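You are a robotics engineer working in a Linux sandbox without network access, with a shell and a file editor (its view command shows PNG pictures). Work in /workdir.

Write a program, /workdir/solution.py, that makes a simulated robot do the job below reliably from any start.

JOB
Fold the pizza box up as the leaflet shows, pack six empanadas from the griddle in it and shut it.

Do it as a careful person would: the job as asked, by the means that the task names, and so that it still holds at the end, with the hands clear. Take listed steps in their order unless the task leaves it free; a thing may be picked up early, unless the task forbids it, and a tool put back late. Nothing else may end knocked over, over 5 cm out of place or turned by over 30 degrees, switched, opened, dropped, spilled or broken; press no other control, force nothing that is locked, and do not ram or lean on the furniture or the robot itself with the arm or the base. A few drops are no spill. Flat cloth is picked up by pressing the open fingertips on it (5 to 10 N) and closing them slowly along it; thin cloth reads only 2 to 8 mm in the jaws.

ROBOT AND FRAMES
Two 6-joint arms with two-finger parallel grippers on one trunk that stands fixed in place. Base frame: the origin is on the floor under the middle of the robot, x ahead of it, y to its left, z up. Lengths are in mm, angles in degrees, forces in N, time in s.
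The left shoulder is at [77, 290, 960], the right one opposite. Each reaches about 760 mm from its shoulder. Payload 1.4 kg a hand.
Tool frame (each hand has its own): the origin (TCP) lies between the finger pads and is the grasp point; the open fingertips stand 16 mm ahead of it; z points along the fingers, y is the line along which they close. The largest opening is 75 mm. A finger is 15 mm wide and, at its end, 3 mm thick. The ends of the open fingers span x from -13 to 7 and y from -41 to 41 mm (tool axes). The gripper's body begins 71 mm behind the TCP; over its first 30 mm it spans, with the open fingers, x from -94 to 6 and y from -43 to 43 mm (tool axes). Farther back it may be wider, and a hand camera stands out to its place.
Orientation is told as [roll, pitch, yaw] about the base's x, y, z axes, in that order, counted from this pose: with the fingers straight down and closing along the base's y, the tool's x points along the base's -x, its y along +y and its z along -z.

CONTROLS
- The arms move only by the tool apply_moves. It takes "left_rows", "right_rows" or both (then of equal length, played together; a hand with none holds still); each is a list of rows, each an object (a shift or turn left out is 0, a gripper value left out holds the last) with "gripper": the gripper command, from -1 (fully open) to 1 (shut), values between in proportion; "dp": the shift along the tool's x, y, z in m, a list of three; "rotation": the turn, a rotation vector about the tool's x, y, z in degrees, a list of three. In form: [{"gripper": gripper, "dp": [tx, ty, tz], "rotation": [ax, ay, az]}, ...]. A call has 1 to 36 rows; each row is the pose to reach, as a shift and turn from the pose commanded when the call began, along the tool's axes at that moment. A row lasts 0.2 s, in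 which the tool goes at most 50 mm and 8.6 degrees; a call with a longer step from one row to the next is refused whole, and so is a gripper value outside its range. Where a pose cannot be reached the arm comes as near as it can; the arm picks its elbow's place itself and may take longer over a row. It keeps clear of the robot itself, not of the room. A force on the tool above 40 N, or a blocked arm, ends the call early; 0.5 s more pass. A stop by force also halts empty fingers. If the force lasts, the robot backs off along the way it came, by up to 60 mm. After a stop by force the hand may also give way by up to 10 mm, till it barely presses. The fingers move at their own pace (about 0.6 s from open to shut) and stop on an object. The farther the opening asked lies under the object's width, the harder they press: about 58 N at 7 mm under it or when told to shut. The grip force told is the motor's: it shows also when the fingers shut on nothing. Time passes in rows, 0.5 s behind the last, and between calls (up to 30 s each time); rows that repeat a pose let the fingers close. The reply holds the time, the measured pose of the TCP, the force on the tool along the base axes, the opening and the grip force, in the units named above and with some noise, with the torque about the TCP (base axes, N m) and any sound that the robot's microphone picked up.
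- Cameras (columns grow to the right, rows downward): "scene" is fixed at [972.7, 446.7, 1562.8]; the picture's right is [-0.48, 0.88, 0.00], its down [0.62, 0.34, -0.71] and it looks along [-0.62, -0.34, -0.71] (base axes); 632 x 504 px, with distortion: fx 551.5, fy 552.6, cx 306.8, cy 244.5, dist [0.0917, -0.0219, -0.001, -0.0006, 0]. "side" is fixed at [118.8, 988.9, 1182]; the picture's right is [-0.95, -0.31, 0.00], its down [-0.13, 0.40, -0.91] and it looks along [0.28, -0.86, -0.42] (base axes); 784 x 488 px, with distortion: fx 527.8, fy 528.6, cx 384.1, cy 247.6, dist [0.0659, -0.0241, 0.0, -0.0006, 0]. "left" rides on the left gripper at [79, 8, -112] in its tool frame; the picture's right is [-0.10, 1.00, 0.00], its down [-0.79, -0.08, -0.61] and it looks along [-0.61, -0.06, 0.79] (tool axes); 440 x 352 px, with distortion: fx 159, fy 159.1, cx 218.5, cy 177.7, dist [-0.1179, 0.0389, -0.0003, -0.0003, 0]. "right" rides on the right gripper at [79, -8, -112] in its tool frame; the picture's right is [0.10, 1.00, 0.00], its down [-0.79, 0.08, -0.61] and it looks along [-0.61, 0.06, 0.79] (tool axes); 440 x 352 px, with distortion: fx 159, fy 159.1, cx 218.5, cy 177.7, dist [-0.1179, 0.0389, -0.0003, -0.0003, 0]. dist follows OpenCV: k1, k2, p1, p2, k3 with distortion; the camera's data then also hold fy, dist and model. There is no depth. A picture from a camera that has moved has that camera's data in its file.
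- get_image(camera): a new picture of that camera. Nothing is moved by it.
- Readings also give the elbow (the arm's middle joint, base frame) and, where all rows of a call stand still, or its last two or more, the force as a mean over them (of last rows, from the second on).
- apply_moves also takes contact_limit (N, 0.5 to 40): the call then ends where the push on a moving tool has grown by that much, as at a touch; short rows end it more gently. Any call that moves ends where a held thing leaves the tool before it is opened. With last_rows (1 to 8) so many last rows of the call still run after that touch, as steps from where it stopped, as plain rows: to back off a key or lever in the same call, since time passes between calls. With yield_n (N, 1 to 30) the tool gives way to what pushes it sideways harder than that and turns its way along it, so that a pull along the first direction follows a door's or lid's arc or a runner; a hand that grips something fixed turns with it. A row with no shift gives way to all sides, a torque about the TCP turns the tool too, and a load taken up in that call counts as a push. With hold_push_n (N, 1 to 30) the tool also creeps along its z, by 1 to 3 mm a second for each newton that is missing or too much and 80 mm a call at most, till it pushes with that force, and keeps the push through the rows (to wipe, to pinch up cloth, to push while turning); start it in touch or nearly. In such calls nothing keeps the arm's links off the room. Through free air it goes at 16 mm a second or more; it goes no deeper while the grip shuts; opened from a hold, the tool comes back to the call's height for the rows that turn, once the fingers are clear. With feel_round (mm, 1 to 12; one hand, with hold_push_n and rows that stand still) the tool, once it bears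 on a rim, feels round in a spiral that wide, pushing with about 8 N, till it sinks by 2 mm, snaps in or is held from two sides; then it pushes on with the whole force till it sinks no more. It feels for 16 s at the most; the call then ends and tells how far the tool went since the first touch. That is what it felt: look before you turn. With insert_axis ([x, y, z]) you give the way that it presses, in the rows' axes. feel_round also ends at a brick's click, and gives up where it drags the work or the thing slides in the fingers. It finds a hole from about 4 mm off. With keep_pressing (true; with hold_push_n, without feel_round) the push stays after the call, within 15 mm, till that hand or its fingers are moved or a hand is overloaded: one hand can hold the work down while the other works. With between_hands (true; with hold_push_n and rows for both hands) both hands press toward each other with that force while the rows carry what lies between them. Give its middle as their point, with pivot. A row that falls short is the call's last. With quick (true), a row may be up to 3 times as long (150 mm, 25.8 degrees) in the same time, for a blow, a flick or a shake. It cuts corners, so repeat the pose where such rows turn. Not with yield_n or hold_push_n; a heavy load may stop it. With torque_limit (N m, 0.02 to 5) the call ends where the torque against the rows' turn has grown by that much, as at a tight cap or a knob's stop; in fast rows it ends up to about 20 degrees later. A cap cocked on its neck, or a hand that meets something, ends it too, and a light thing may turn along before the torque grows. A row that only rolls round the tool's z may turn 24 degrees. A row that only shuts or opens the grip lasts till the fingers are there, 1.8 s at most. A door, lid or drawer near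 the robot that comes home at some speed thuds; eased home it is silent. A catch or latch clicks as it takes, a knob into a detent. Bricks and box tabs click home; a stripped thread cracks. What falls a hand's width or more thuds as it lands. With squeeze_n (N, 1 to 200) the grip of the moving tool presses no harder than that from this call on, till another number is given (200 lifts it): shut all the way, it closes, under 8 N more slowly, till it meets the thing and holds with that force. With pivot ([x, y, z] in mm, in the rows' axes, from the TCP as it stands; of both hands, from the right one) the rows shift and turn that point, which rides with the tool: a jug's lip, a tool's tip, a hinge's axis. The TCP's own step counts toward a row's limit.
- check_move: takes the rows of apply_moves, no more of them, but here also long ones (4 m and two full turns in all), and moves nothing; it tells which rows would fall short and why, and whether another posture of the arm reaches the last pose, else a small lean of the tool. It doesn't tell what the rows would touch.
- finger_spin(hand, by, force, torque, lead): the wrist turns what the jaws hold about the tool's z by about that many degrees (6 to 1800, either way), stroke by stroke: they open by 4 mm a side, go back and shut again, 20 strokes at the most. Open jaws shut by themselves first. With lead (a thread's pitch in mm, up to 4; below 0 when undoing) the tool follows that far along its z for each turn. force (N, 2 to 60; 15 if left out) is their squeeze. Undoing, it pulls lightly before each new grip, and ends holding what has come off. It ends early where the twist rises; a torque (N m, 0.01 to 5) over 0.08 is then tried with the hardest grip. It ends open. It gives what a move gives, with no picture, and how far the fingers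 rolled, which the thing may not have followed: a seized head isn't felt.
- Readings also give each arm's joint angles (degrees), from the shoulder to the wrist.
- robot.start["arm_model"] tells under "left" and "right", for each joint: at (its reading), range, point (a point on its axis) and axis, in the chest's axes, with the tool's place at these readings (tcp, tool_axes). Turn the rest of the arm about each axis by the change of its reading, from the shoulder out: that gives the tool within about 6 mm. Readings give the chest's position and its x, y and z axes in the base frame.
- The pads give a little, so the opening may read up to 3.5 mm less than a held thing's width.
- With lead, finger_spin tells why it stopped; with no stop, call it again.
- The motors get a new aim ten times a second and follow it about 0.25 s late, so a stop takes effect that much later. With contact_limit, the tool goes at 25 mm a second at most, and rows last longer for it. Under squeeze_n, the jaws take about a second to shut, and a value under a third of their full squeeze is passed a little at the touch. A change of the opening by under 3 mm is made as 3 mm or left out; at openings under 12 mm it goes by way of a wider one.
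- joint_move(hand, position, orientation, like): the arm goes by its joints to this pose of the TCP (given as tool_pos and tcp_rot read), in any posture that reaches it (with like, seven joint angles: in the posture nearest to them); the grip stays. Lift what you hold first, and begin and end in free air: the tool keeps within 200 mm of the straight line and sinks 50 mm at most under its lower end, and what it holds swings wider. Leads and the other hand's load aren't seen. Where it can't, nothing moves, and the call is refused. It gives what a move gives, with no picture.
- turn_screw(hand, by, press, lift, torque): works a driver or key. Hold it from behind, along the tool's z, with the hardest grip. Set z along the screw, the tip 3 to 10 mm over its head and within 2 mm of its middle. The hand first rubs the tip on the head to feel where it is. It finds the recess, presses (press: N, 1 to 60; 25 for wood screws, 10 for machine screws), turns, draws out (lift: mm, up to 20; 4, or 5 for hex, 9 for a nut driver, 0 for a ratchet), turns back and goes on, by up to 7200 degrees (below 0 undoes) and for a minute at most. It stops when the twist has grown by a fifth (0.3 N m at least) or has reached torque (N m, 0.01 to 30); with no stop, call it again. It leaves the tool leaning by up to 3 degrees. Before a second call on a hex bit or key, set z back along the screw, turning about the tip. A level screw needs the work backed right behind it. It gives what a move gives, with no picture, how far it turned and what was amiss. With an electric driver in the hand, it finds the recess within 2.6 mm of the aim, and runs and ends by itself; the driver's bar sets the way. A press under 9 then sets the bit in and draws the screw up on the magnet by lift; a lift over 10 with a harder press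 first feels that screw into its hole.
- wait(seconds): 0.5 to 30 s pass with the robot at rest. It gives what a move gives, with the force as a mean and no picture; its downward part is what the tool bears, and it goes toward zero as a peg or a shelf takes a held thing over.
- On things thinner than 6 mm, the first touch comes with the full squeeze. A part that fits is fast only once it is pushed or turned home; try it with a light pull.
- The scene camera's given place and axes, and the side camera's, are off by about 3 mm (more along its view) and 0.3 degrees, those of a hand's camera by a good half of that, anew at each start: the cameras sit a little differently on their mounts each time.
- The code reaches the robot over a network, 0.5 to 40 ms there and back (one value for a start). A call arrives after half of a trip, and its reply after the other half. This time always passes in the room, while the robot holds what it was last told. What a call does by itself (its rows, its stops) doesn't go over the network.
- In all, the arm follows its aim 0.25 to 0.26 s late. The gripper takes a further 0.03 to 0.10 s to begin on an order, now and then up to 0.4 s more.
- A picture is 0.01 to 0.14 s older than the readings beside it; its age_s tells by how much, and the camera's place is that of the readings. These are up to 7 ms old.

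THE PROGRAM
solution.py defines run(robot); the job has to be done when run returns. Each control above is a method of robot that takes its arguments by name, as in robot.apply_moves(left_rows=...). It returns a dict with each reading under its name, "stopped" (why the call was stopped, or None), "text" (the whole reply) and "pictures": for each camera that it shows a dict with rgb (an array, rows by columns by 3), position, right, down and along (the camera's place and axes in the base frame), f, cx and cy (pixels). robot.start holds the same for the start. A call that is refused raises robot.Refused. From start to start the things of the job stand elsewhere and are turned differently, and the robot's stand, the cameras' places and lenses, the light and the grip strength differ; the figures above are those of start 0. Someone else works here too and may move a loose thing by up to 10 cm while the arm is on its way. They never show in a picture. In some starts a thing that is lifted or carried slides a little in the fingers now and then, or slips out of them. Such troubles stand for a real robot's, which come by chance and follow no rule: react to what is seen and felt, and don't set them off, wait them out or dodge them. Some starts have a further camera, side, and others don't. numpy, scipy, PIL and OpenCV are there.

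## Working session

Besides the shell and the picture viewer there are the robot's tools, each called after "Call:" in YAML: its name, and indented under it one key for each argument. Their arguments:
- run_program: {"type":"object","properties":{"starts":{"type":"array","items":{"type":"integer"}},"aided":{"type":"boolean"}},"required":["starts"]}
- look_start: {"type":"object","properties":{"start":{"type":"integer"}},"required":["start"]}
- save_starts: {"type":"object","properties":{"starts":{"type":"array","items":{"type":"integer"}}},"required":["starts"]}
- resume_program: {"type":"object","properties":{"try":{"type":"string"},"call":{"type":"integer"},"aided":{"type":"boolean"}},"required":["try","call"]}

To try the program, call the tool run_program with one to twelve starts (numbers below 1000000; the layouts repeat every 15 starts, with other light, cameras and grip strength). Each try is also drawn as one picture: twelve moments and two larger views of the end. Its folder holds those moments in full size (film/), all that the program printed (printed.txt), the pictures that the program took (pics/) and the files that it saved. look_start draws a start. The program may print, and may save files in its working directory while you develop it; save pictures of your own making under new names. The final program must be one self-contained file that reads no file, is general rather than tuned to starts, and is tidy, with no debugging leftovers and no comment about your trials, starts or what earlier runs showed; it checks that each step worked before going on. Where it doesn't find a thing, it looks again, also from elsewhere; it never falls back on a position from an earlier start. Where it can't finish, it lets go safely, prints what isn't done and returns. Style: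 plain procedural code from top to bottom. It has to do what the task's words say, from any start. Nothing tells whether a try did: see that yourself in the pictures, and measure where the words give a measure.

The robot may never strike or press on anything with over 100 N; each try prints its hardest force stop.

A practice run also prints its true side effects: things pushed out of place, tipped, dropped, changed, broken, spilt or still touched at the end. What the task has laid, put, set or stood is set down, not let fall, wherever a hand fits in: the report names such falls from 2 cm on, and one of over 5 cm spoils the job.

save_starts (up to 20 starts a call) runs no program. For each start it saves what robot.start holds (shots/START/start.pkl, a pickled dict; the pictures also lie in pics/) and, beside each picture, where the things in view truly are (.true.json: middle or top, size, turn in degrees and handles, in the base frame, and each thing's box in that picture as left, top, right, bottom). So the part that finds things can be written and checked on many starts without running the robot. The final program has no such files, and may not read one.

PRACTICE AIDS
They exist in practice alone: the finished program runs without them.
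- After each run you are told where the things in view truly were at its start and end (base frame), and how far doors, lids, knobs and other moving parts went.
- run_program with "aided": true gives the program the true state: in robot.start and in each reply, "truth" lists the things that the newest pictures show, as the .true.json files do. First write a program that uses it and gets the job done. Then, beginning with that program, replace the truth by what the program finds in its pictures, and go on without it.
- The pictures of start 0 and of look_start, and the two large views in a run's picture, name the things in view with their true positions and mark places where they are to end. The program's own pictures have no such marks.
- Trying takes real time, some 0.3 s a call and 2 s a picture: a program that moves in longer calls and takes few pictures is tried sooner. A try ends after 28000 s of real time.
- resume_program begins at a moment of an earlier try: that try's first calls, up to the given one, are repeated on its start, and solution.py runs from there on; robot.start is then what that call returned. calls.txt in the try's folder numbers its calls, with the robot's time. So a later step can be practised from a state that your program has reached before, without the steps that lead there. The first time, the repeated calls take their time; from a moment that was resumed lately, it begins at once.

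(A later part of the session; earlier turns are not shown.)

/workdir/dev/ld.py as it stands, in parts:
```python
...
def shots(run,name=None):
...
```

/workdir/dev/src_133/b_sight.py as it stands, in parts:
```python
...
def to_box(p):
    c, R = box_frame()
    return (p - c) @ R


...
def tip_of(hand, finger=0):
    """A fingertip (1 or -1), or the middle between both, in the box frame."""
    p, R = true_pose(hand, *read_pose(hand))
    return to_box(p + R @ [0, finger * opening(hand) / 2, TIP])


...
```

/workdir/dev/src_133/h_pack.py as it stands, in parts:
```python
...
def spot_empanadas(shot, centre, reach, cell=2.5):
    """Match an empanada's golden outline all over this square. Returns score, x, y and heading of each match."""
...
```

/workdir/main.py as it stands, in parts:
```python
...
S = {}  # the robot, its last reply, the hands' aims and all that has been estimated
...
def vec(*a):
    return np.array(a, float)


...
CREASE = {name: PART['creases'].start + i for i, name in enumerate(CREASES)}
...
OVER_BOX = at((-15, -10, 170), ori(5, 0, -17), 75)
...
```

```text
truly, at the start (base frame, mm): pizza box middle [389.0, 212.0, 741.0], turned -5.0 degrees; empanada middle [567.0, -209.0, 757.0], turned -8.0 degrees; pizza box inside top [389.0, 213.0, 743.0], turned -5.0 degrees; empanada middle [574.0, -132.0, 757.0], turned -1.0 degrees; empanada middle [369.0, -112.0, 757.0], turned -2.0 degrees; empanada middle [472.0, -122.0, 757.0], turned -9.0 degrees; empanada middle [464.0, -199.0, 757.0], turned 0.0 degrees; empanada middle [362.0, -189.0, 757.0], turned -11.0 degrees; pizza box left front ear middle [251.0, 97.0, 741.0], turned to -0.0 degrees (shut 90.0, open 0.0); pizza box front wall middle [377.0, 85.0, 741.0], turned to -0.0 degrees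 (shut 90.0, open 0.0); pizza box wall top middle [374.0, 56.0, 741.0], turned to -0.0 degrees (shut 90.0, open 0.0); pizza box inner wall middle [372.0, 28.0, 741.0], turned to 0.0 degrees (shut 90.0, open 0.0); pizza box left side middle [262.0, 224.0, 741.0], turned to 0.0 degrees (shut 90.0, open 0.0); griddle middle [468.0, -162.0, 745.0], turned -96.0 degrees; pizza box right front ear middle [504.0, 73.0, 741.0], turned to -0.0 degrees (shut 90.0, open 0.0); pizza box right side middle [516.0, 200.0, 741.0], turned to 0.0 degrees (shut 90.0, open 0.0)
truly, at the end (base frame, mm): pizza box middle [390.0, 56.0, 741.0], turned 3.0 degrees; empanada middle [348.0, -2.0, 756.0], turned 7.0 degrees; pizza box inside top [390.0, 57.0, 743.0], turned 3.0 degrees; empanada middle [351.0, 52.0, 756.0], turned 5.0 degrees; empanada middle [342.0, 103.0, 756.0], turned 5.0 degrees; empanada middle [438.0, 7.0, 756.0], turned 5.0 degrees; empanada middle [434.0, 59.0, 756.0], turned 4.0 degrees; empanada middle [432.0, 110.0, 756.0], turned 4.0 degrees; sponge middle [310.0, -540.0, 836.0], turned 0.0 degrees; pastry ball middle [310.0, -670.0, 836.0], turned 83.0 degrees; pastry ball middle [380.0, -670.0, 836.0], turned 41.0 degrees; kitchen scale middle [70.0, -600.0, 829.0], turned 180.0 degrees; pizza box left back ear middle [312.0, 150.0, 767.0], turned to 89.5 degrees (shut 90.0, open 0.0); pizza box back wall middle [384.0, 158.0, 767.0], turned to 88.3 degrees (shut 90.0, open 0.0); pizza box right back ear middle [457.0, 158.0, 767.0], turned to 89.5 degrees (shut 90.0, open 0.0); griddle middle [468.0, -162.0, 745.0], turned -96.0 degrees
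truly, parts that move: pizza box left front ear turns from 90 (shut) to 0 (open) degrees: -0 at the start, -2.2 to 153.1 on the way, 89.6 at the end; pizza box front wall turns from 90 (shut) to 0 (open) degrees: -0 at the start, -0 to 90.5 on the way, 89.4 at the end; pizza box wall top turns from 90 (shut) to 0 (open) degrees: -0 at the start, -0 to 90.9 on the way, 90.8 at the end; pizza box inner wall turns from 90 (shut) to 0 (open) degrees: 0 at the start, 0 to 114.6 on the way, 88.4 at the end; pizza box left side turns from 90 (shut) to 0 (open) degrees: 0 at the start, 0 to 135.9 on the way, 89.5 at the end; pizza box right front ear turns from 90 (shut) to 0 (open) degrees: -0 at the start, -0.9 to 153.3 on the way, 89.6 at the end; pizza box right side turns from 90 (shut) to 0 (open) degrees: 0 at the start, 0 to 135 on the way, 89.9 at the end; pizza box back wall turns from 90 (shut) to 0 (open) degrees: -0 at the start, -2.9 to 90.6 on the way, 88.3 at the end

start 81: the program ran to its end; ended at 1196 s after 664 calls; force stops 0; side effects: none; picture: runs/133_start81/film.png
truly, at the start (base frame, mm): pizza box middle [408.0, 156.0, 741.0], turned 8.0 degrees; empanada middle [358.0, -203.0, 757.0], turned -6.0 degrees; pizza box inside top [408.0, 158.0, 743.0], turned 8.0 degrees; empanada middle [460.0, -205.0, 757.0], turned 5.0 degrees; empanada middle [359.0, -125.0, 757.0], turned 3.0 degrees; empanada middle [563.0, -207.0, 757.0], turned -3.0 degrees; empanada middle [462.0, -127.0, 757.0], turned -4.0 degrees; empanada middle [565.0, -129.0, 757.0], turned 4.0 degrees; griddle middle [461.0, -168.0, 745.0], turned -91.0 degrees; pizza box left side middle [283.0, 138.0, 741.0], turned to 0.0 degrees (shut 90.0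, open 0.0); pizza box left front ear middle [301.0, 12.0, 741.0], turned to -0.0 degrees (shut 90.0, open 0.0); pizza box inner wall middle [435.0, -27.0, 741.0], turned to 0.0 degrees (shut 90.0, open 0.0); pizza box front wall middle [427.0, 30.0, 741.0], turned to -0.0 degrees (shut 90.0, open 0.0); pizza box wall top middle [431.0, 2.0, 741.0], turned to -0.0 degrees (shut 90.0, open 0.0); pizza box left back ear middle [265.0, 263.0, 741.0], turned to 0.0 degrees (shut 90.0, open 0.0); pizza box back wall middle [390.0, 282.0, 741.0], turned to -0.0 degrees (shut 90.0, open 0.0)
truly, at the end (base frame, mm): pizza box middle [387.0, 58.0, 741.0], turned 3.0 degrees; empanada middle [344.0, 2.0, 756.0], turned 5.0 degrees; pizza box inside top [387.0, 60.0, 743.0], turned 3.0 degrees; empanada middle [345.0, 55.0, 756.0], turned 5.0 degrees; empanada middle [338.0, 107.0, 756.0], turned 6.0 degrees; empanada middle [435.0, 12.0, 756.0], turned 4.0 degrees; empanada middle [430.0, 60.0, 756.0], turned 7.0 degrees; empanada middle [428.0, 113.0, 756.0], turned 6.0 degrees; sponge middle [310.0, -540.0, 836.0], turned 0.0 degrees; pastry ball middle [310.0, -670.0, 836.0], turned 83.0 degrees; pastry ball middle [380.0, -670.0, 836.0], turned 41.0 degrees; kitchen scale middle [70.0, -600.0, 829.0], turned 180.0 degrees; kitchen scale tare button middle [15.0, -514.0, 839.0], slid to -0.0 (shut 0.0, open 2.0); pestle middle [190.0, -750.0, 890.0], turned 0.0 degrees; pizza box left back ear middle [309.0, 152.0, 767.0], turned to 89.5 degrees (shut 90.0, open 0.0); pizza box back wall middle [381.0, 160.0, 767.0], turned to 88.3 degrees (shut 90.0, open 0.0)
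truly, parts that move: pizza box left side turns from 90 (shut) to 0 (open) degrees: 0 at the start, 0 to 135.6 on the way, 89.5 at the end; pizza box left front ear turns from 90 (shut) to 0 (open) degrees: -0 at the start, -1.9 to 152.9 on the way, 89.6 at the end; pizza box inner wall turns from 90 (shut) to 0 (open) degrees: 0 at the start, 0 to 116 on the way, 88.3 at the end; pizza box front wall turns from 90 (shut) to 0 (open) degrees: -0 at the start, -0 to 90.6 on the way, 89.4 at the end; pizza box wall top turns from 90 (shut) to 0 (open) degrees: -0 at the start, -0 to 91 on the way, 90.9 at the end; pizza box left back ear turns from 90 (shut) to 0 (open) degrees: 0 at the start, -1.9 to 167.6 on the way, 89.5 at the end; pizza box back wall turns from 90 (shut) to 0 (open) degrees: -0 at the start, -3 to 90.6 on the way, 88.3 at the end; pizza box right side turns from 90 (shut) to 0 (open) degrees: 0 at the start, 0 to 136 on the way, 89.9 at the end

start 82: the program ran to its end; ended at 1128 s after 623 calls; force stops 1, the hardest at 40 N; side effects: none; picture: runs/133_start82/film.png
truly, at the start (base frame, mm): pizza box middle [421.0, 233.0, 741.0], turned -3.0 degrees; empanada middle [461.0, -321.0, 757.0], turned 119.0 degrees; pizza box inside top [422.0, 235.0, 743.0], turned -3.0 degrees; empanada middle [375.0, -134.0, 757.0], turned 120.0 degrees; empanada middle [445.0, -101.0, 757.0], turned 113.0 degrees; empanada middle [532.0, -288.0, 757.0], turned 110.0 degrees; empanada middle [489.0, -195.0, 757.0], turned 121.0 degrees; empanada middle [418.0, -228.0, 757.0], turned 112.0 degrees; sponge middle [310.0, -540.0, 836.0], turned 0.0 degrees; pastry ball middle [310.0, -670.0, 836.0], turned 83.0 degrees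; pastry ball middle [380.0, -670.0, 836.0], turned 41.0 degrees; pestle middle [190.0, -750.0, 890.0], turned 0.0 degrees; pizza box left front ear middle [287.0, 113.0, 741.0], turned to -0.0 degrees (shut 90.0, open 0.0); kitchen scale middle [70.0, -600.0, 829.0], turned 180.0 degrees; pizza box front wall middle [414.0, 106.0, 741.0], turned to -0.0 degrees (shut 90.0, open 0.0); pizza box wall top middle [412.0, 77.0, 741.0], turned to -0.0 degrees (shut 90.0, open 0.0)
truly, at the end (base frame, mm): pizza box middle [376.0, 68.0, 741.0], turned 4.0 degrees; empanada middle [338.0, 11.0, 756.0], turned 4.0 degrees; pizza box inside top [376.0, 69.0, 743.0], turned 4.0 degrees; empanada middle [331.0, 61.0, 756.0], turned -176.0 degrees; empanada middle [330.0, 114.0, 756.0], turned 6.0 degrees; empanada middle [421.0, 19.0, 756.0], turned -175.0 degrees; empanada middle [418.0, 69.0, 756.0], turned -177.0 degrees; empanada middle [415.0, 121.0, 756.0], turned -177.0 degrees; sponge middle [310.0, -540.0, 836.0], turned 0.0 degrees; pastry ball middle [310.0, -670.0, 836.0], turned 83.0 degrees; kitchen scale middle [70.0, -600.0, 829.0], turned 180.0 degrees; pastry ball middle [380.0, -670.0, 836.0], turned 41.0 degrees; kitchen scale tare button middle [15.0, -514.0, 839.0], slid to -0.0 (shut 0.0, open 2.0); pestle middle [190.0, -750.0, 890.0], turned 0.0 degrees; pizza box left back ear middle [296.0, 161.0, 767.0], turned to 89.5 degrees (shut 90.0, open 0.0); pizza box back wall middle [369.0, 170.0, 767.0], turned to 87.8 degrees (shut 90.0, open 0.0)
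truly, parts that move: pizza box left front ear turns from 90 (shut) to 0 (open) degrees: -0 at the start, -4.3 to 154.9 on the way, 89.6 at the end; pizza box front wall turns from 90 (shut) to 0 (open) degrees: -0 at the start, -0 to 90.5 on the way, 89.4 at the end; pizza box wall top turns from 90 (shut) to 0 (open) degrees: -0 at the start, -0 to 92.2 on the way, 92.1 at the end; pizza box inner wall turns from 90 (shut) to 0 (open) degrees: -0 at the start, -0 to 112.5 on the way, 87.1 at the end; pizza box left side turns from 90 (shut) to 0 (open) degrees: 0 at the start, 0 to 137.4 on the way, 89.6 at the end; pizza box back wall turns from 90 (shut) to 0 (open) degrees: -0 at the start, -2.9 to 90.6 on the way, 87.8 at the end; pizza box right side turns from 90 (shut) to 0 (open) degrees: 0 at the start, 0 to 136 on the way, 89.7 at the end; pizza box left back ear turns from 90 (shut) to 0 (open) degrees: 0 at the start, -4.4 to 170.5 on the way, 89.5 at the end

start 85: the program ran to its end; ended at 1126 s after 627 calls; force stops 0; side effects: none; picture: runs/133_start85/film.png
truly, at the start (base frame, mm): pizza box middle [428.0, 163.0, 741.0], turned -3.0 degrees; empanada middle [453.0, -306.0, 757.0], turned -1.0 degrees; pizza box inside top [428.0, 165.0, 743.0], turned -3.0 degrees; empanada middle [448.0, -228.0, 757.0], turned 8.0 degrees; empanada middle [551.0, -221.0, 757.0], turned 1.0 degrees; empanada middle [659.0, -293.0, 757.0], turned 2.0 degrees; empanada middle [556.0, -299.0, 757.0], turned 10.0 degrees; empanada middle [654.0, -215.0, 757.0], turned 9.0 degrees; pizza box left front ear middle [296.0, 42.0, 741.0], turned to -0.0 degrees (shut 90.0, open 0.0); pizza box left side middle [301.0, 169.0, 741.0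], turned to 0.0 degrees (shut 90.0, open 0.0); pizza box wall top middle [421.0, 7.0, 741.0], turned to -0.0 degrees (shut 90.0, open 0.0); pizza box front wall middle [422.0, 36.0, 741.0], turned to -0.0 degrees (shut 90.0, open 0.0); pizza box inner wall middle [420.0, -21.0, 741.0], turned to 0.0 degrees (shut 90.0, open 0.0); pizza box left back ear middle [307.0, 296.0, 741.0], turned to 0.0 degrees (shut 90.0, open 0.0); pizza box right front ear middle [549.0, 30.0, 741.0], turned to -0.0 degrees (shut 90.0, open 0.0); griddle middle [554.0, -262.0, 745.0], turned -86.0 degrees
truly, at the end (base frame, mm): pizza box middle [387.0, 55.0, 741.0], turned 4.0 degrees; empanada middle [345.0, 0.0, 756.0], turned 7.0 degrees; pizza box inside top [387.0, 57.0, 743.0], turned 4.0 degrees; empanada middle [342.0, 49.0, 756.0], turned 7.0 degrees; empanada middle [340.0, 102.0, 756.0], turned 4.0 degrees; empanada middle [437.0, 7.0, 756.0], turned 4.0 degrees; empanada middle [431.0, 59.0, 756.0], turned 7.0 degrees; empanada middle [428.0, 112.0, 756.0], turned 7.0 degrees; sponge middle [310.0, -590.0, 836.0], turned 0.0 degrees; pastry ball middle [310.0, -720.0, 836.0], turned 83.0 degrees; kitchen scale middle [70.0, -650.0, 829.0], turned 180.0 degrees; pastry ball middle [380.0, -720.0, 836.0], turned 41.0 degrees; pestle middle [190.0, -800.0, 890.0], turned 0.0 degrees; pizza box left back ear middle [307.0, 148.0, 767.0], turned to 89.4 degrees (shut 90.0, open 0.0); pizza box back wall middle [380.0, 157.0, 767.0], turned to 87.6 degrees (shut 90.0, open 0.0); pizza box right back ear middle [453.0, 158.0, 767.0], turned to 89.5 degrees (shut 90.0, open 0.0)
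truly, parts that move: pizza box left front ear turns from 90 (shut) to 0 (open) degrees: -0 at the start, -4.3 to 153.4 on the way, 89.6 at the end; pizza box left side turns from 90 (shut) to 0 (open) degrees: 0 at the start, 0 to 137.4 on the way, 89.6 at the end; pizza box wall top turns from 90 (shut) to 0 (open) degrees: -0 at the start, -0 to 91.9 on the way, 91.7 at the end; pizza box front wall turns from 90 (shut) to 0 (open) degrees: -0 at the start, -0 to 90.5 on the way, 89.4 at the end; pizza box inner wall turns from 90 (shut) to 0 (open) degrees: 0 at the start, 0 to 113.2 on the way, 87.5 at the end; pizza box left back ear turns from 90 (shut) to 0 (open) degrees: 0 at the start, -4.4 to 167.4 on the way, 89.4 at the end; pizza box right front ear turns from 90 (shut) to 0 (open) degrees: -0 at the start, -2.2 to 154.3 on the way, 89.6 at the end; kitchen scale tare button slides from 0 (shut) to 2 (open) mm: -0 at the start, -0 to -0 on the way, -0 at the end

start 87: the program ran to its end; ended at 2548 s after 1752 calls; force stops 0; side effects: none; picture: runs/133_start87/film.png
truly, at the start (base frame, mm): pizza box middle [374.0, 173.0, 741.0], turned -11.0 degrees; empanada middle [382.0, -110.0, 757.0], turned -2.0 degrees; pizza box inside top [375.0, 175.0, 743.0], turned -11.0 degrees; empanada middle [279.0, -112.0, 757.0], turned 5.0 degrees; empanada middle [486.0, -187.0, 757.0], turned -1.0 degrees; empanada middle [485.0, -109.0, 757.0], turned 6.0 degrees; empanada middle [280.0, -190.0, 757.0], turned -4.0 degrees; empanada middle [383.0, -188.0, 757.0], turned 7.0 degrees; pizza box front wall middle [350.0, 48.0, 741.0], turned to -0.0 degrees (shut 90.0, open 0.0); pizza box wall top middle [345.0, 20.0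, 741.0], turned to -0.0 degrees (shut 90.0, open 0.0); pizza box left front ear middle [225.0, 72.0, 741.0], turned to -0.0 degrees (shut 90.0, open 0.0); griddle middle [382.0, -151.0, 745.0], turned -89.0 degrees; pizza box left side middle [249.0, 197.0, 741.0], turned to 0.0 degrees (shut 90.0, open 0.0); pizza box inner wall middle [339.0, -8.0, 741.0], turned to 0.0 degrees (shut 90.0, open 0.0); pizza box right front ear middle [475.0, 24.0, 741.0], turned to -0.0 degrees (shut 90.0, open 0.0); pizza box right side middle [499.0, 149.0, 741.0], turned to 0.0 degrees (shut 90.0, open 0.0)
truly, at the end (base frame, mm): pizza box middle [391.0, 55.0, 741.0], turned 5.0 degrees; empanada middle [371.0, -18.0, 756.0], turned 9.0 degrees; pizza box inside top [391.0, 57.0, 743.0], turned 5.0 degrees; empanada middle [356.0, 71.0, 756.0], turned -8.0 degrees; empanada middle [358.0, 119.0, 756.0], turned 15.0 degrees; empanada middle [394.0, 94.0, 769.0], turned 2.0 degrees; empanada middle [376.0, 24.0, 756.0], turned -5.0 degrees; empanada middle [313.0, 5.0, 761.0], turned 83.0 degrees; pizza box right front ear middle [472.0, -36.0, 767.0], turned to 89.6 degrees (shut 90.0, open 0.0); pizza box wall top middle [400.0, -43.0, 793.0], turned to 85.9 degrees (shut 90.0, open 0.0); pizza box front wall middle [400.0, -46.0, 767.0], turned to 89.5 degrees (shut 90.0, open 0.0); pizza box inner wall middle [399.0, -39.0, 768.0], turned to 93.3 degrees (shut 90.0, open 0.0); pizza box right side middle [492.0, 64.0, 767.0], turned to 89.6 degrees (shut 90.0, open 0.0); pizza box lid flap middle [358.0, 410.0, 759.0], turned to 58.1 degrees (shut 90.0, open 0.0); griddle middle [382.0, -150.0, 745.0], turned -89.0 degrees; pizza box left lid wing middle [272.0, 298.0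, 762.0], turned to 92.2 degrees (shut 90.0, open 0.0)
truly, parts that move: pizza box front wall turns from 90 (shut) to 0 (open) degrees: -0 at the start, -0 to 90.6 on the way, 89.5 at the end; pizza box wall top turns from 90 (shut) to 0 (open) degrees: -0 at the start, -0 to 88.9 on the way, 85.9 at the end; pizza box left front ear turns from 90 (shut) to 0 (open) degrees: -0 at the start, -0 to 156.1 on the way, 89.6 at the end; pizza box left side turns from 90 (shut) to 0 (open) degrees: 0 at the start, 0 to 133.9 on the way, 89.1 at the end; pizza box inner wall turns from 90 (shut) to 0 (open) degrees: 0 at the start, 0 to 123 on the way, 93.3 at the end; pizza box right front ear turns from 90 (shut) to 0 (open) degrees: -0 at the start, -1.1 to 153.5 on the way, 89.6 at the end; pizza box right side turns from 90 (shut) to 0 (open) degrees: 0 at the start, 0 to 135.2 on the way, 89.6 at the end; pizza box back wall turns from 90 (shut) to 0 (open) degrees: -0 at the start, -2.9 to 0.4 on the way, 0 at the end
FAILED not all six empanadas are in the box

start 88: the program ran to its end; ended at 1190 s after 669 calls; force stops 0; side effects: none; picture: runs/133_start88/film.png
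truly, at the start (base frame, mm): pizza box middle [534.0, 131.0, 741.0], turned 20.0 degrees; empanada middle [402.0, -288.0, 757.0], turned -3.0 degrees; pizza box inside top [533.0, 133.0, 743.0], turned 20.0 degrees; empanada middle [505.0, -285.0, 757.0], turned 7.0 degrees; empanada middle [503.0, -207.0, 757.0], turned -2.0 degrees; empanada middle [606.0, -205.0, 757.0], turned 6.0 degrees; empanada middle [608.0, -283.0, 757.0], turned -1.0 degrees; empanada middle [400.0, -210.0, 757.0], turned 6.0 degrees; sponge middle [360.0, -640.0, 836.0], turned 0.0 degrees; kitchen scale middle [120.0, -700.0, 829.0], turned 180.0 degrees; pastry ball middle [360.0, -770.0, 836.0], turned 83.0 degrees; pastry ball middle [430.0, -770.0, 836.0], turned 41.0 degrees; pestle middle [240.0, -850.0, 890.0], turned 0.0 degrees; pizza box left side middle [414.0, 87.0, 741.0], turned to 0.0 degrees (shut 90.0, open 0.0); pizza box left back ear middle [370.0, 205.0, 741.0], turned to 0.0 degrees (shut 90.0, open 0.0); pizza box left front ear middle [459.0, -33.0, 741.0], turned to -0.0 degrees (shut 90.0, open 0.0)
truly, at the end (base frame, mm): pizza box middle [387.0, 40.0, 741.0], turned 4.0 degrees; empanada middle [345.0, -15.0, 756.0], turned 5.0 degrees; pizza box inside top [387.0, 42.0, 743.0], turned 4.0 degrees; empanada middle [342.0, 36.0, 756.0], turned 6.0 degrees; empanada middle [339.0, 90.0, 756.0], turned 4.0 degrees; empanada middle [433.0, -5.0, 756.0], turned 5.0 degrees; empanada middle [432.0, 46.0, 756.0], turned 4.0 degrees; empanada middle [427.0, 98.0, 756.0], turned 5.0 degrees; sponge middle [360.0, -640.0, 836.0], turned 0.0 degrees; kitchen scale middle [120.0, -700.0, 829.0], turned 180.0 degrees; pastry ball middle [360.0, -770.0, 836.0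], turned 83.0 degrees; pizza box left back ear middle [308.0, 134.0, 767.0], turned to 89.5 degrees (shut 90.0, open 0.0); pastry ball middle [430.0, -770.0, 836.0], turned 41.0 degrees; griddle middle [504.0, -248.0, 745.0], turned -89.0 degrees; pizza box back wall middle [380.0, 143.0, 767.0], turned to 87.6 degrees (shut 90.0, open 0.0); pestle middle [240.0, -850.0, 890.0], turned 0.0 degrees
truly, parts that move: pizza box left side turns from 90 (shut) to 0 (open) degrees: 0 at the start, 0 to 135.5 on the way, 89.6 at the end; pizza box left back ear turns from 90 (shut) to 0 (open) degrees: 0 at the start, -2 to 167.8 on the way, 89.5 at the end; pizza box left front ear turns from 90 (shut) to 0 (open) degrees: -0 at the start, -2 to 153.9 on the way, 89.6 at the end; pizza box left lid wing turns from 90 (shut) to 0 (open) degrees: 0 at the start, 0 to 154.9 on the way, 90.4 at the end; pizza box back wall turns from 90 (shut) to 0 (open) degrees: -0 at the start, -2.9 to 90.6 on the way, 87.6 at the end; pizza box front wall turns from 90 (shut) to 0 (open) degrees: -0 at the start, -0.1 to 90.6 on the way, 89.4 at the end; pizza box wall top turns from 90 (shut) to 0 (open) degrees: -0 at the start, -0 to 91.7 on the way, 91.4 at the end; pizza box inner wall turns from 90 (shut) to 0 (open) degrees: -0 at the start, -0 to 115.3 on the way, 87.8 at the end

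start 89: the program ran to its end; ended at 1116 s after 633 calls; force stops 1, the hardest at 40 N; side effects: none; picture: runs/133_start89/film.png
truly, at the start (base frame, mm): pizza box middle [398.0, 209.0, 741.0], turned 14.0 degrees; empanada middle [624.0, -249.0, 757.0], turned -19.0 degrees; pizza box inside top [398.0, 211.0, 743.0], turned 14.0 degrees; empanada middle [549.0, -144.0, 757.0], turned -20.0 degrees; empanada middle [526.0, -219.0, 757.0], turned -11.0 degrees; empanada middle [647.0, -175.0, 757.0], turned -12.0 degrees; empanada middle [428.0, -188.0, 757.0], turned -22.0 degrees; empanada middle [451.0, -114.0, 757.0], turned -13.0 degrees; pizza box left front ear middle [306.0, 55.0, 741.0], turned to -0.0 degrees (shut 90.0, open 0.0); pizza box left side middle [275.0, 178.0, 741.0], turned to 0.0 degrees (shut 90.0, open 0.0); pizza box front wall middle [429.0, 86.0, 741.0], turned to -0.0 degrees (shut 90.0, open 0.0); pizza box wall top middle [436.0, 58.0, 741.0], turned to -0.0 degrees (shut 90.0, open 0.0); pizza box inner wall middle [443.0, 30.0, 741.0], turned to -0.0 degrees (shut 90.0, open 0.0); griddle middle [537.0, -183.0, 745.0], turned -107.0 degrees; pizza box left back ear middle [244.0, 301.0, 741.0], turned to 0.0 degrees (shut 90.0, open 0.0); pizza box right front ear middle [552.0, 116.0, 741.0], turned to -0.0 degrees (shut 90.0, open 0.0)
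truly, at the end (base frame, mm): pizza box middle [388.0, 56.0, 741.0], turned 3.0 degrees; empanada middle [347.0, 3.0, 756.0], turned 5.0 degrees; pizza box inside top [388.0, 58.0, 743.0], turned 3.0 degrees; empanada middle [340.0, 51.0, 756.0], turned 5.0 degrees; empanada middle [341.0, 105.0, 756.0], turned 4.0 degrees; empanada middle [434.0, 9.0, 756.0], turned 4.0 degrees; empanada middle [430.0, 58.0, 756.0], turned 5.0 degrees; empanada middle [430.0, 111.0, 756.0], turned 3.0 degrees; sponge middle [310.0, -540.0, 836.0], turned 0.0 degrees; pastry ball middle [310.0, -670.0, 836.0], turned 83.0 degrees; pastry ball middle [380.0, -670.0, 836.0], turned 41.0 degrees; kitchen scale middle [70.0, -600.0, 829.0], turned 180.0 degrees; pestle middle [190.0, -750.0, 890.0], turned 0.0 degrees; pizza box left back ear middle [310.0, 150.0, 767.0], turned to 89.5 degrees (shut 90.0, open 0.0); pizza box back wall middle [382.0, 158.0, 767.0], turned to 88.0 degrees (shut 90.0, open 0.0); pizza box right back ear middle [456.0, 158.0, 767.0], turned to 89.5 degrees (shut 90.0, open 0.0)
truly, parts that move: pizza box left front ear turns from 90 (shut) to 0 (open) degrees: -0 at the start, -3.2 to 168.1 on the way, 89.6 at the end; pizza box left side turns from 90 (shut) to 0 (open) degrees: 0 at the start, 0 to 135.9 on the way, 89.5 at the end; pizza box front wall turns from 90 (shut) to 0 (open) degrees: -0 at the start, -0 to 90.5 on the way, 89.4 at the end; pizza box wall top turns from 90 (shut) to 0 (open) degrees: -0 at the start, -0 to 91.3 on the way, 91.1 at the end; pizza box inner wall turns from 90 (shut) to 0 (open) degrees: -0 at the start, -0 to 114.9 on the way, 88.1 at the end; pizza box left back ear turns from 90 (shut) to 0 (open) degrees: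 0 at the start, -3.2 to 168 on the way, 89.5 at the end; pizza box right front ear turns from 90 (shut) to 0 (open) degrees: -0 at the start, -2.5 to 155.5 on the way, 89.6 at the end; pizza box right side turns from 90 (shut) to 0 (open) degrees: 0 at the start, 0 to 136.2 on the way, 89.7 at the end

start 92: the program ran to its end; ended at 596 s after 328 calls; force stops 1, the hardest at 40 N; side effects: wj box inner is still touched; wj box right side is still touched; picture: runs/133_start92/film.png
truly, at the start (base frame, mm): pizza box middle [396.0, 88.0, 741.0], turned 26.0 degrees; empanada middle [447.0, -205.0, 757.0], turned 10.0 degrees; pizza box inside top [395.0, 90.0, 743.0], turned 26.0 degrees; empanada middle [454.0, -283.0, 757.0], turned 3.0 degrees; empanada middle [242.0, -224.0, 757.0], turned 9.0 degrees; empanada middle [345.0, -214.0, 757.0], turned 2.0 degrees; empanada middle [351.0, -292.0, 757.0], turned 11.0 degrees; empanada middle [249.0, -301.0, 757.0], turned 0.0 degrees; pizza box left side middle [282.0, 31.0, 741.0], turned to 0.0 degrees (shut 90.0, open 0.0); pizza box left front ear middle [339.0, -83.0, 741.0], turned to -0.0 degrees (shut 90.0, open 0.0); pizza box left back ear middle [226.0, 145.0, 741.0], turned to 0.0 degrees (shut 90.0, open 0.0); griddle middle [348.0, -255.0, 745.0], turned -85.0 degrees; pizza box front wall middle [453.0, -26.0, 741.0], turned to -0.0 degrees (shut 90.0, open 0.0); pizza box back wall middle [339.0, 202.0, 741.0], turned to -0.0 degrees (shut 90.0, open 0.0); pizza box wall top middle [465.0, -52.0, 741.0], turned to -0.0 degrees (shut 90.0, open 0.0); pizza box inner wall middle [478.0, -77.0, 741.0], turned to 0.0 degrees (shut 90.0, open 0.0)
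truly, at the end (base frame, mm): pizza box middle [406.0, 199.0, 741.0], turned 7.0 degrees; empanada middle [447.0, -205.0, 757.0], turned 10.0 degrees; pizza box inside top [406.0, 200.0, 743.0], turned 7.0 degrees; empanada middle [454.0, -283.0, 757.0], turned 3.0 degrees; empanada middle [242.0, -224.0, 757.0], turned 9.0 degrees; empanada middle [345.0, -214.0, 757.0], turned 2.0 degrees; empanada middle [351.0, -292.0, 757.0], turned 11.0 degrees; empanada middle [249.0, -301.0, 757.0], turned 0.0 degrees; pizza box right back ear middle [465.0, 303.0, 766.0], turned to 95.3 degrees (shut 90.0, open 0.0); pizza box inner wall middle [418.0, 103.0, 792.0], turned to 91.6 degrees (shut 90.0, open 0.0); pizza box wall top middle [421.0, 78.0, 792.0], turned to 28.3 degrees (shut 90.0, open 0.0); pizza box left front ear middle [344.0, 103.0, 766.0], turned to 113.1 degrees (shut 90.0, open 0.0); pizza box right side middle [506.0, 211.0, 767.0], turned to 92.0 degrees (shut 90.0, open 0.0); pizza box front wall middle [420.0, 88.0, 765.0], turned to 66.3 degrees (shut 90.0, open 0.0); pizza box left side middle [306.0, 186.0, 767.0], turned to 92.0 degrees (shut 90.0, open 0.0); pizza box back wall middle [390.0, 325.0, 741.0], turned to 0.0 degrees (shut 90.0, open 0.0)
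truly, parts that move: pizza box left side turns from 90 (shut) to 0 (open) degrees: 0 at the start, 0 to 135.5 on the way, 92 at the end; pizza box left front ear turns from 90 (shut) to 0 (open) degrees: -0 at the start, -1.5 to 154.9 on the way, 113.1 at the end; pizza box left back ear turns from 90 (shut) to 0 (open) degrees: 0 at the start, -1.6 to 167.2 on the way, 95 at the end; pizza box front wall turns from 90 (shut) to 0 (open) degrees: -0 at the start, -0 to 90.5 on the way, 66.3 at the end; pizza box back wall turns from 90 (shut) to 0 (open) degrees: -0 at the start, -3 to 0.4 on the way, 0 at the end; pizza box wall top turns from 90 (shut) to 0 (open) degrees: -0 at the start, -0 to 43.8 on the way, 28.3 at the end; pizza box inner wall turns from 90 (shut) to 0 (open) degrees: 0 at the start, 0 to 118.7 on the way, 91.6 at the end; pizza box right side turns from 90 (shut) to 0 (open) degrees: 0 at the start, 0 to 136.1 on the way, 92 at the end
FAILED the finger is not on the inner wall

start 95: the program ran to its end; ended at 1184 s after 663 calls; force stops 0; side effects: none; picture: runs/133_start95/film.png
truly, at the start (base frame, mm): pizza box middle [398.0, 165.0, 741.0], turned -4.0 degrees; empanada middle [352.0, -120.0, 757.0], turned 154.0 degrees; pizza box inside top [398.0, 167.0, 743.0], turned -4.0 degrees; empanada middle [507.0, -276.0, 757.0], turned 160.0 degrees; empanada middle [446.0, -163.0, 757.0], turned 162.0 degrees; empanada middle [539.0, -205.0, 757.0], turned 151.0 degrees; empanada middle [413.0, -234.0, 757.0], turned 153.0 degrees; empanada middle [320.0, -191.0, 757.0], turned 161.0 degrees; sponge middle [210.0, -540.0, 836.0], turned 0.0 degrees; pastry ball middle [210.0, -670.0, 836.0],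 turned 83.0 degrees; pastry ball middle [280.0, -670.0, 836.0], turned 41.0 degrees; pizza box left front ear middle [261.0, 48.0, 741.0], turned to -0.0 degrees (shut 90.0, open 0.0); pizza box front wall middle [388.0, 38.0, 741.0], turned to -0.0 degrees (shut 90.0, open 0.0); pizza box left side middle [271.0, 175.0, 741.0], turned to 0.0 degrees (shut 90.0, open 0.0); pizza box wall top middle [385.0, 9.0, 741.0], turned to -0.0 degrees (shut 90.0, open 0.0); pizza box inner wall middle [383.0, -19.0, 741.0], turned to -0.0 degrees (shut 90.0, open 0.0)
truly, at the end (base frame, mm): pizza box middle [383.0, 57.0, 741.0], turned 3.0 degrees; empanada middle [346.0, 1.0, 756.0], turned -175.0 degrees; pizza box inside top [383.0, 58.0, 743.0], turned 3.0 degrees; empanada middle [342.0, 51.0, 756.0], turned -178.0 degrees; empanada middle [338.0, 102.0, 756.0], turned -179.0 degrees; empanada middle [435.0, 8.0, 756.0], turned -178.0 degrees; empanada middle [432.0, 58.0, 756.0], turned -176.0 degrees; empanada middle [425.0, 110.0, 756.0], turned -178.0 degrees; sponge middle [210.0, -540.0, 836.0], turned 0.0 degrees; pastry ball middle [280.0, -670.0, 836.0], turned 41.0 degrees; pastry ball middle [210.0, -670.0, 836.0], turned 83.0 degrees; pestle middle [90.0, -750.0, 890.0], turned 0.0 degrees; kitchen scale middle [-30.0, -600.0, 829.0], turned 180.0 degrees; pizza box left back ear middle [305.0, 151.0, 767.0], turned to 89.9 degrees (shut 90.0, open 0.0); pizza box back wall middle [378.0, 159.0, 767.0], turned to 88.6 degrees (shut 90.0, open 0.0); griddle middle [430.0, -197.0, 745.0], turned 66.0 degrees
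truly, parts that move: pizza box left front ear turns from 90 (shut) to 0 (open) degrees: -0 at the start, -3 to 152.8 on the way, 89.6 at the end; pizza box front wall turns from 90 (shut) to 0 (open) degrees: -0 at the start, -0 to 90.5 on the way, 89.4 at the end; pizza box left side turns from 90 (shut) to 0 (open) degrees: 0 at the start, 0 to 136 on the way, 89.5 at the end; pizza box wall top turns from 90 (shut) to 0 (open) degrees: -0 at the start, -0 to 89.9 on the way, 89.8 at the end; pizza box inner wall turns from 90 (shut) to 0 (open) degrees: -0 at the start, -0 to 117.3 on the way, 89.4 at the end; pizza box right side turns from 90 (shut) to 0 (open) degrees: 0 at the start, 0 to 135.8 on the way, 89.5 at the end; pizza box back wall turns from 90 (shut) to 0 (open) degrees: -0 at the start, -3 to 90.6 on the way, 88.6 at the end; pizza box right front ear turns from 90 (shut) to 0 (open) degrees: -0 at the start, -2 to 153.7 on the way, 89.6 at the end
```

```bash
cd /workdir; ./lg 133_start87 "MARK fold_lid_flaps" "XXXX" 190 | grep -v "close_gently\|jaws:" | sed 's/ e=(.*)//' | head -90
```

```text
MARK fold_lid_flaps 448
== bring_to [387.  58.   5.] 
== shove [387.  58.   5.] 
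450 shove:900 l[100,62,28] F[7,-5,1] w2/34 
451 shove:903 l[83,52,97][123,53,97] F[5,-4,3] w40/0 box=(390,58,742,5,0)
>> look t829/1070 box 388,59,5 err [-2.  1. -0.]  
>> look t837/1076 box 388,58,5 err [-2.  0. -0.]  
== pack_one [-45. -49.] 62.0 
472 pack_one:1588 r[-126,-189,10][-125,-128,10] F[-1,0,-2] w62/0 
477 carry_to:1569 r[-129,-182,71][-128,-141,71] F[3,2,3] w41/2 
479 carry_to:1571 r[-43,-70,11][-43,-29,11] F[-5,-3,-1] w41/2 
480 carry_to:1572 r[-45,-77,105][-45,-24,105] F[3,3,2] w52/0 box=(390,58,741,5,0)
>> look t870/1116 box 387,58,5 err [-3.  0. -0.]  
== pack_one [-45.    0.5] 
490 pack_one:1588 r[-134,-267,9][-124,-205,9] F[-2,0,-2] w62/0 
500 carry_to:1569 r[-137,-257,72][-131,-217,72] F[2,0,2] w41/3 
502 carry_to:1571 r[-43,-19,12][-43,22,13] F[-1,-1,-1] w41/3 
503 carry_to:1572 r[-46,-27,104][-46,25,104] F[-1,-1,1] w52/0 
>> look t899/1144 box 387,58,5 err [-3.  0. -0.]  
== pack_one [-45.    0.5] 62.0 
513 pack_one:1588 r[-23,-198,11][-14,-137,11] F[2,1,-3] w62/0 
518 carry_to:1569 r[-24,-191,71][-18,-150,71] F[2,2,2] w41/2 
520 carry_to:1571 r[-37,-17,27][-36,24,27] F[1,1,-8] w41/2 
521 carry_to:1572 r[-42,-27,105][-42,25,105] F[0,1,2] w52/0 
>> look t921/1167 box 388,57,5 err [-2. -1. -0.]  
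== pack_one [-45.    0.5] 
531 pack_one:1588 r[-27,-276,9][-28,-214,9] F[1,0,-4] w62/0 
541 carry_to:1569 r[-29,-268,70][-29,-227,70] F[-2,0,3] w41/3 
543 carry_to:1571 r[-34,-2,33][-34,38,36] F[3,3,-9] w41/0 
544 carry_to:1572 r[-44,-27,105][-44,25,105] F[2,2,2] w52/0 
>> look t950/1200 box 388,58,5 err [-2. -0. -0.]  
== pack_one [-45. -49.] 62.0 
554 pack_one:1588 r[81,-202,10][81,-140,10] F[-3,0,-2] w62/0 
559 carry_to:1569 r[77,-196,68][77,-155,67] F[6,3,3] w41/2 
561 carry_to:1571 r[-32,-61,32][-32,-20,33] F[1,0,-11] w41/2 
562 carry_to:1572 r[-43,-77,105][-43,-25,104] F[0,0,2] w52/0 
>> look t972/1232 box 388,58,5 err [-2. -0. -0.]  
== pack_one [-45. -49.] 
572 pack_one:1588 r[73,-282,10][80,-221,10] F[-2,0,-3] w62/0 
582 carry_to:1569 r[71,-273,69][76,-233,68] F[3,1,3] w41/3 
584 carry_to:1571 r[-35,-56,22][-36,-16,24] F[0,-1,-5] w40/0 
585 carry_to:1572 r[-45,-76,104][-45,-24,104] F[2,2,3] w52/0 box=(391,55,741,5,0) FW=90 WT=86 IW=93
>> look t1000/1268 box 390,54,5 err [-1. -1.  0.] IW 90(93) 
>> look t1013/1285 box 388,55,5 err [-3.  0.  0.] IW 90(93) 
>> look t1025/1302 box 388,55,5 err [-3. -0.  0.] IW 90(93) 
>> look t1039/1319 box 389,55,5 err [-2. -0.  0.] IW 90(93) 
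>> look t1052/1335 box 388,56,5 err [-3.  1.  0.]  
>> look t1066/1352 box 389,55,5 err [-2. -0.  0.]  
>> look t1079/1369 box 388,55,5 err [-3.  0.  0.]  
>> look t1093/1385 box 389,55,5 err [-2. -0.  0.]  
>> look t1106/1401 box 388,55,5 err [-3. -0.  0.]  
>> look t1121/1418 box 389,55,5 err [-2. -0.  0.]  
>> look t1133/1434 box 389,55,5 err [-2. -0.  0.]  
>> look t1147/1451 box 389,55,5 err [-2.  0.  0.]  
>> look t1160/1467 box 388,55,5 err [-3. -0.  0.]  
>> look t1174/1483 box 389,55,5 err [-2. -0.  0.] LF 55(58) 
>> look t1186/1498 box 388,55,5 err [-3. -0.  0.]  
>> look t1200/1514 box 389,55,5 err [-2. -0.  0.]  
>> look t1212/1528 box 389,55,5 err [-2.  0.  0.] WT 83(86) LF 55(58) 
>> look t1226/1543 box 389,55,5 err [-2. -0.  0.] WT 83(86) 
>> look t1238/1556 box 388,55,5 err [-3.  0.  0.] WT 82(86) 
>> look t1251/1572 box 388,55,5 err [-3.  0.  0.] WT 82(86) 
>> look t1263/1587 box 389,55,5 err [-2. -0.  0.] WT 82(86) 
>> look t1278/1604 box 389,55,5 err [-2. -0.  0.] WT 81(86) 
>> look t1290/1620 box 389,55,5 err [-2.  0.  0.] WT 81(86) 
>> look t1305/1637 box 389,55,5 err [-2. -0.  0.] WT 81(86) LF 55(58) 
== back_off 
== bring_to [387.  58.   5.] 
>> look t1331/1664 box 388,56,5 err [-3.  1.  0.] WT 81(86) 
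>> look t1344/1680 box 388,56,5 err [-3.  1.  0.] WT 80(86) LF 55(58) 
>> look t1357/1694 box 388,55,5 err [-3. -0.  0.] WT 80(86) 
>> look t1371/1710 box 388,55,5 err [-3.  0.  0.] WT 80(86) LF 55(58) 
>> look t1384/1727 box 388,55,5 err [-3.  0.  0.] WT 80(86) 
>> look t1398/1744 box 389,55,5 err [-2.  0.  0.] WT 79(86) 
>> look t1411/1759 box 389,55,5 err [-2. -0.  0.] WT 79(86) 
>> look t1425/1775 box 389,55,5 err [-2.  0.  0.] WT 79(86) LF 55(58) 
>> look t1437/1790 box 389,55,5 err [-2.  0.  0.] WT 79(86) 
>> look t1450/1806 box 388,55,5 err [-3.  0.  0.] WT 78(86) LF 55(58) 
>> look t1463/1821 box 388,55,5 err [-3.  0.  0.] WT 78(86) LF 55(58) 
>> look t1477/1839 box 389,55,5 err [-2. -0.  0.] WT 78(86) LF 55(58) 
>> look t1489/1854 box 389,55,5 err [-2. -0.  0.] WT 78(86) LF 55(58) 
>> look t1504/1871 box 389,55,5 err [-2.  0.  0.] WT 78(86) LF 55(58) 
>> look t1516/1887 box 390,55,5 err [-1.  0.  0.] WT 77(86) LF 55(58) 
>> look t1530/1903 box 389,55,5 err [-2.  0.  0.] WT 77(86) 
>> look t1542/1917 box 388,55,5 err [-3.  0.  0.] WT 77(86) LF 55(58) 
>> look t1556/1936 box 389,55,5 err [-2. -0.  0.] WT 76(86) LF 55(58) 
>> look t1569/1952 box 388,55,5 err [-3.  0.  0.] WT 76(86) LF 55(58) 
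>> look t1583/1969 box 389,55,5 err [-2. -0.  0.] WT 76(86) LF 55(58) 
>> look t1596/1985 box 388,56,5 err [-3.  1.  0.] WT 76(86) LF 55(58) 
>> look t1610/2001 box 388,56,5 err [-3.  1.  0.] WT 75(86) 
```

```bash
cd /workdir && cat dev/ld.py; ls runs/133_start87/pics | grep right | awk -F_ '$1>455 && $1<530' | grep png | tr '\n' ' '; grep -n "^.  fit right 50[0-9]" runs/133_start87/log.txt
```

```text
import sys,glob,pickle; sys.path.insert(0,'/workdir')
import main
from main import *
np.set_printoptions(precision=1,suppress=True,linewidth=200)
def shots(run,name=None):
    for d in sorted(glob.glob('/workdir/runs/%s*/'%run)):
        L=pickle.load(open(d+'shots.pkl','rb')); F=sorted(glob.glob(d+'pics/*.png'),key=lambda f:int(f.split('/')[-1].split('_')[0]))[-len(L):]
        for s,f in zip(L,F):
            f=[f]; assert f[0].endswith(s['name']+'.png')
            if name and s['name']!=name: continue
            def get(s=s,f=f):
                S.update(x=s['x'].copy(),cov=s['cov'].copy(),reply=s['reply'])
                return shot_of(s['name'],dict(s['pic'],rgb=cv2.imread(f[0])[...,::-1]))
            yield d.split('/')[-2],s,get
511_right.png 513_right.png 515_right.png 517_right.png 519_right.png 522_right.png 524_right.png 697:.  fit right 505 228/290 [386.7  58.  739.1   4.9]
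698:.  fit right 505 237/290 [387.1  58.4 739.    5. ]
```

```bash
cd /workdir && cat > dev/inbox.py <<'E'
import sys; sys.path.insert(0,'/workdir/dev')
from ld import *
def over_box(run):
    for d,s,get in shots(run,'right'):
        S.update(x=s['x'].copy(),reply=s['reply'])
        if np.linalg.norm(tip_of('right')-OVER_BOX['tip'])<15 and s['x'][CREASE['lid flap']]>30:
            T=[t for t in s['T'] if t['name']=='empanada' and abs(to_box(vec(*t['centre']))[:2]).max()<100]
            yield d,s,get,T
if __name__=='__main__':
    last=None; ims=[]
    for d,s,get,T in over_box(sys.argv[1]):
        if last==(d,len(T)) or not T: continue
        last=(d,len(T)); sh=get(); f=spot_empanadas(sh,S['x'][:2],75)
        print(d,s['n'],len(T),' '.join('%.2f'%e[0] for e in f))
        if len(T)==2: ims.append(sh['picture']['rgb'][...,::-1])
    ims=ims[:6]+[ims[0]*0]*(6-len(ims[:6]))
    cv2.imwrite('/workdir/dev/out/a.png',np.vstack([np.hstack(ims[:3]),np.hstack(ims[3:])]))
E
python3 dev/inbox.py 133_start8 | grep " [1246] "
```

```text
133_start81 509 1 0.50
133_start81 527 2 0.58 0.49
133_start81 568 4 0.58 0.56 0.55 0.45
133_start81 609 6 0.63 0.56 0.50 0.50 0.49 0.45
133_start82 469 1 0.65
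133_start82 487 2 0.67 0.61
133_start82 536 4 0.70 0.65 0.60 0.59
133_start82 572 6 0.73 0.67 0.63 0.61 0.58 0.58
133_start85 477 1 0.58
133_start85 500 2 0.64 0.57
133_start85 536 4 0.69 0.64 0.60 0.51
133_start85 572 6 0.66 0.63 0.58 0.57 0.56 0.50
133_start87 482 1 0.37
133_start87 505 2 0.49 0.37
133_start87 546 4 0.22
133_start87 587 6 
133_start88 523 1 0.58
133_start88 541 2 0.63 0.57
133_start88 577 4 0.66 0.61 0.59 0.52
133_start88 618 6 0.66 0.63 0.57 0.56 0.51 0.49
133_start89 483 1 0.53
133_start89 501 2 0.49 0.48
133_start89 537 4 0.54 0.49 0.47 0.46
133_start89 578 6 0.61 0.55 0.54 0.49 0.47 0.44
```

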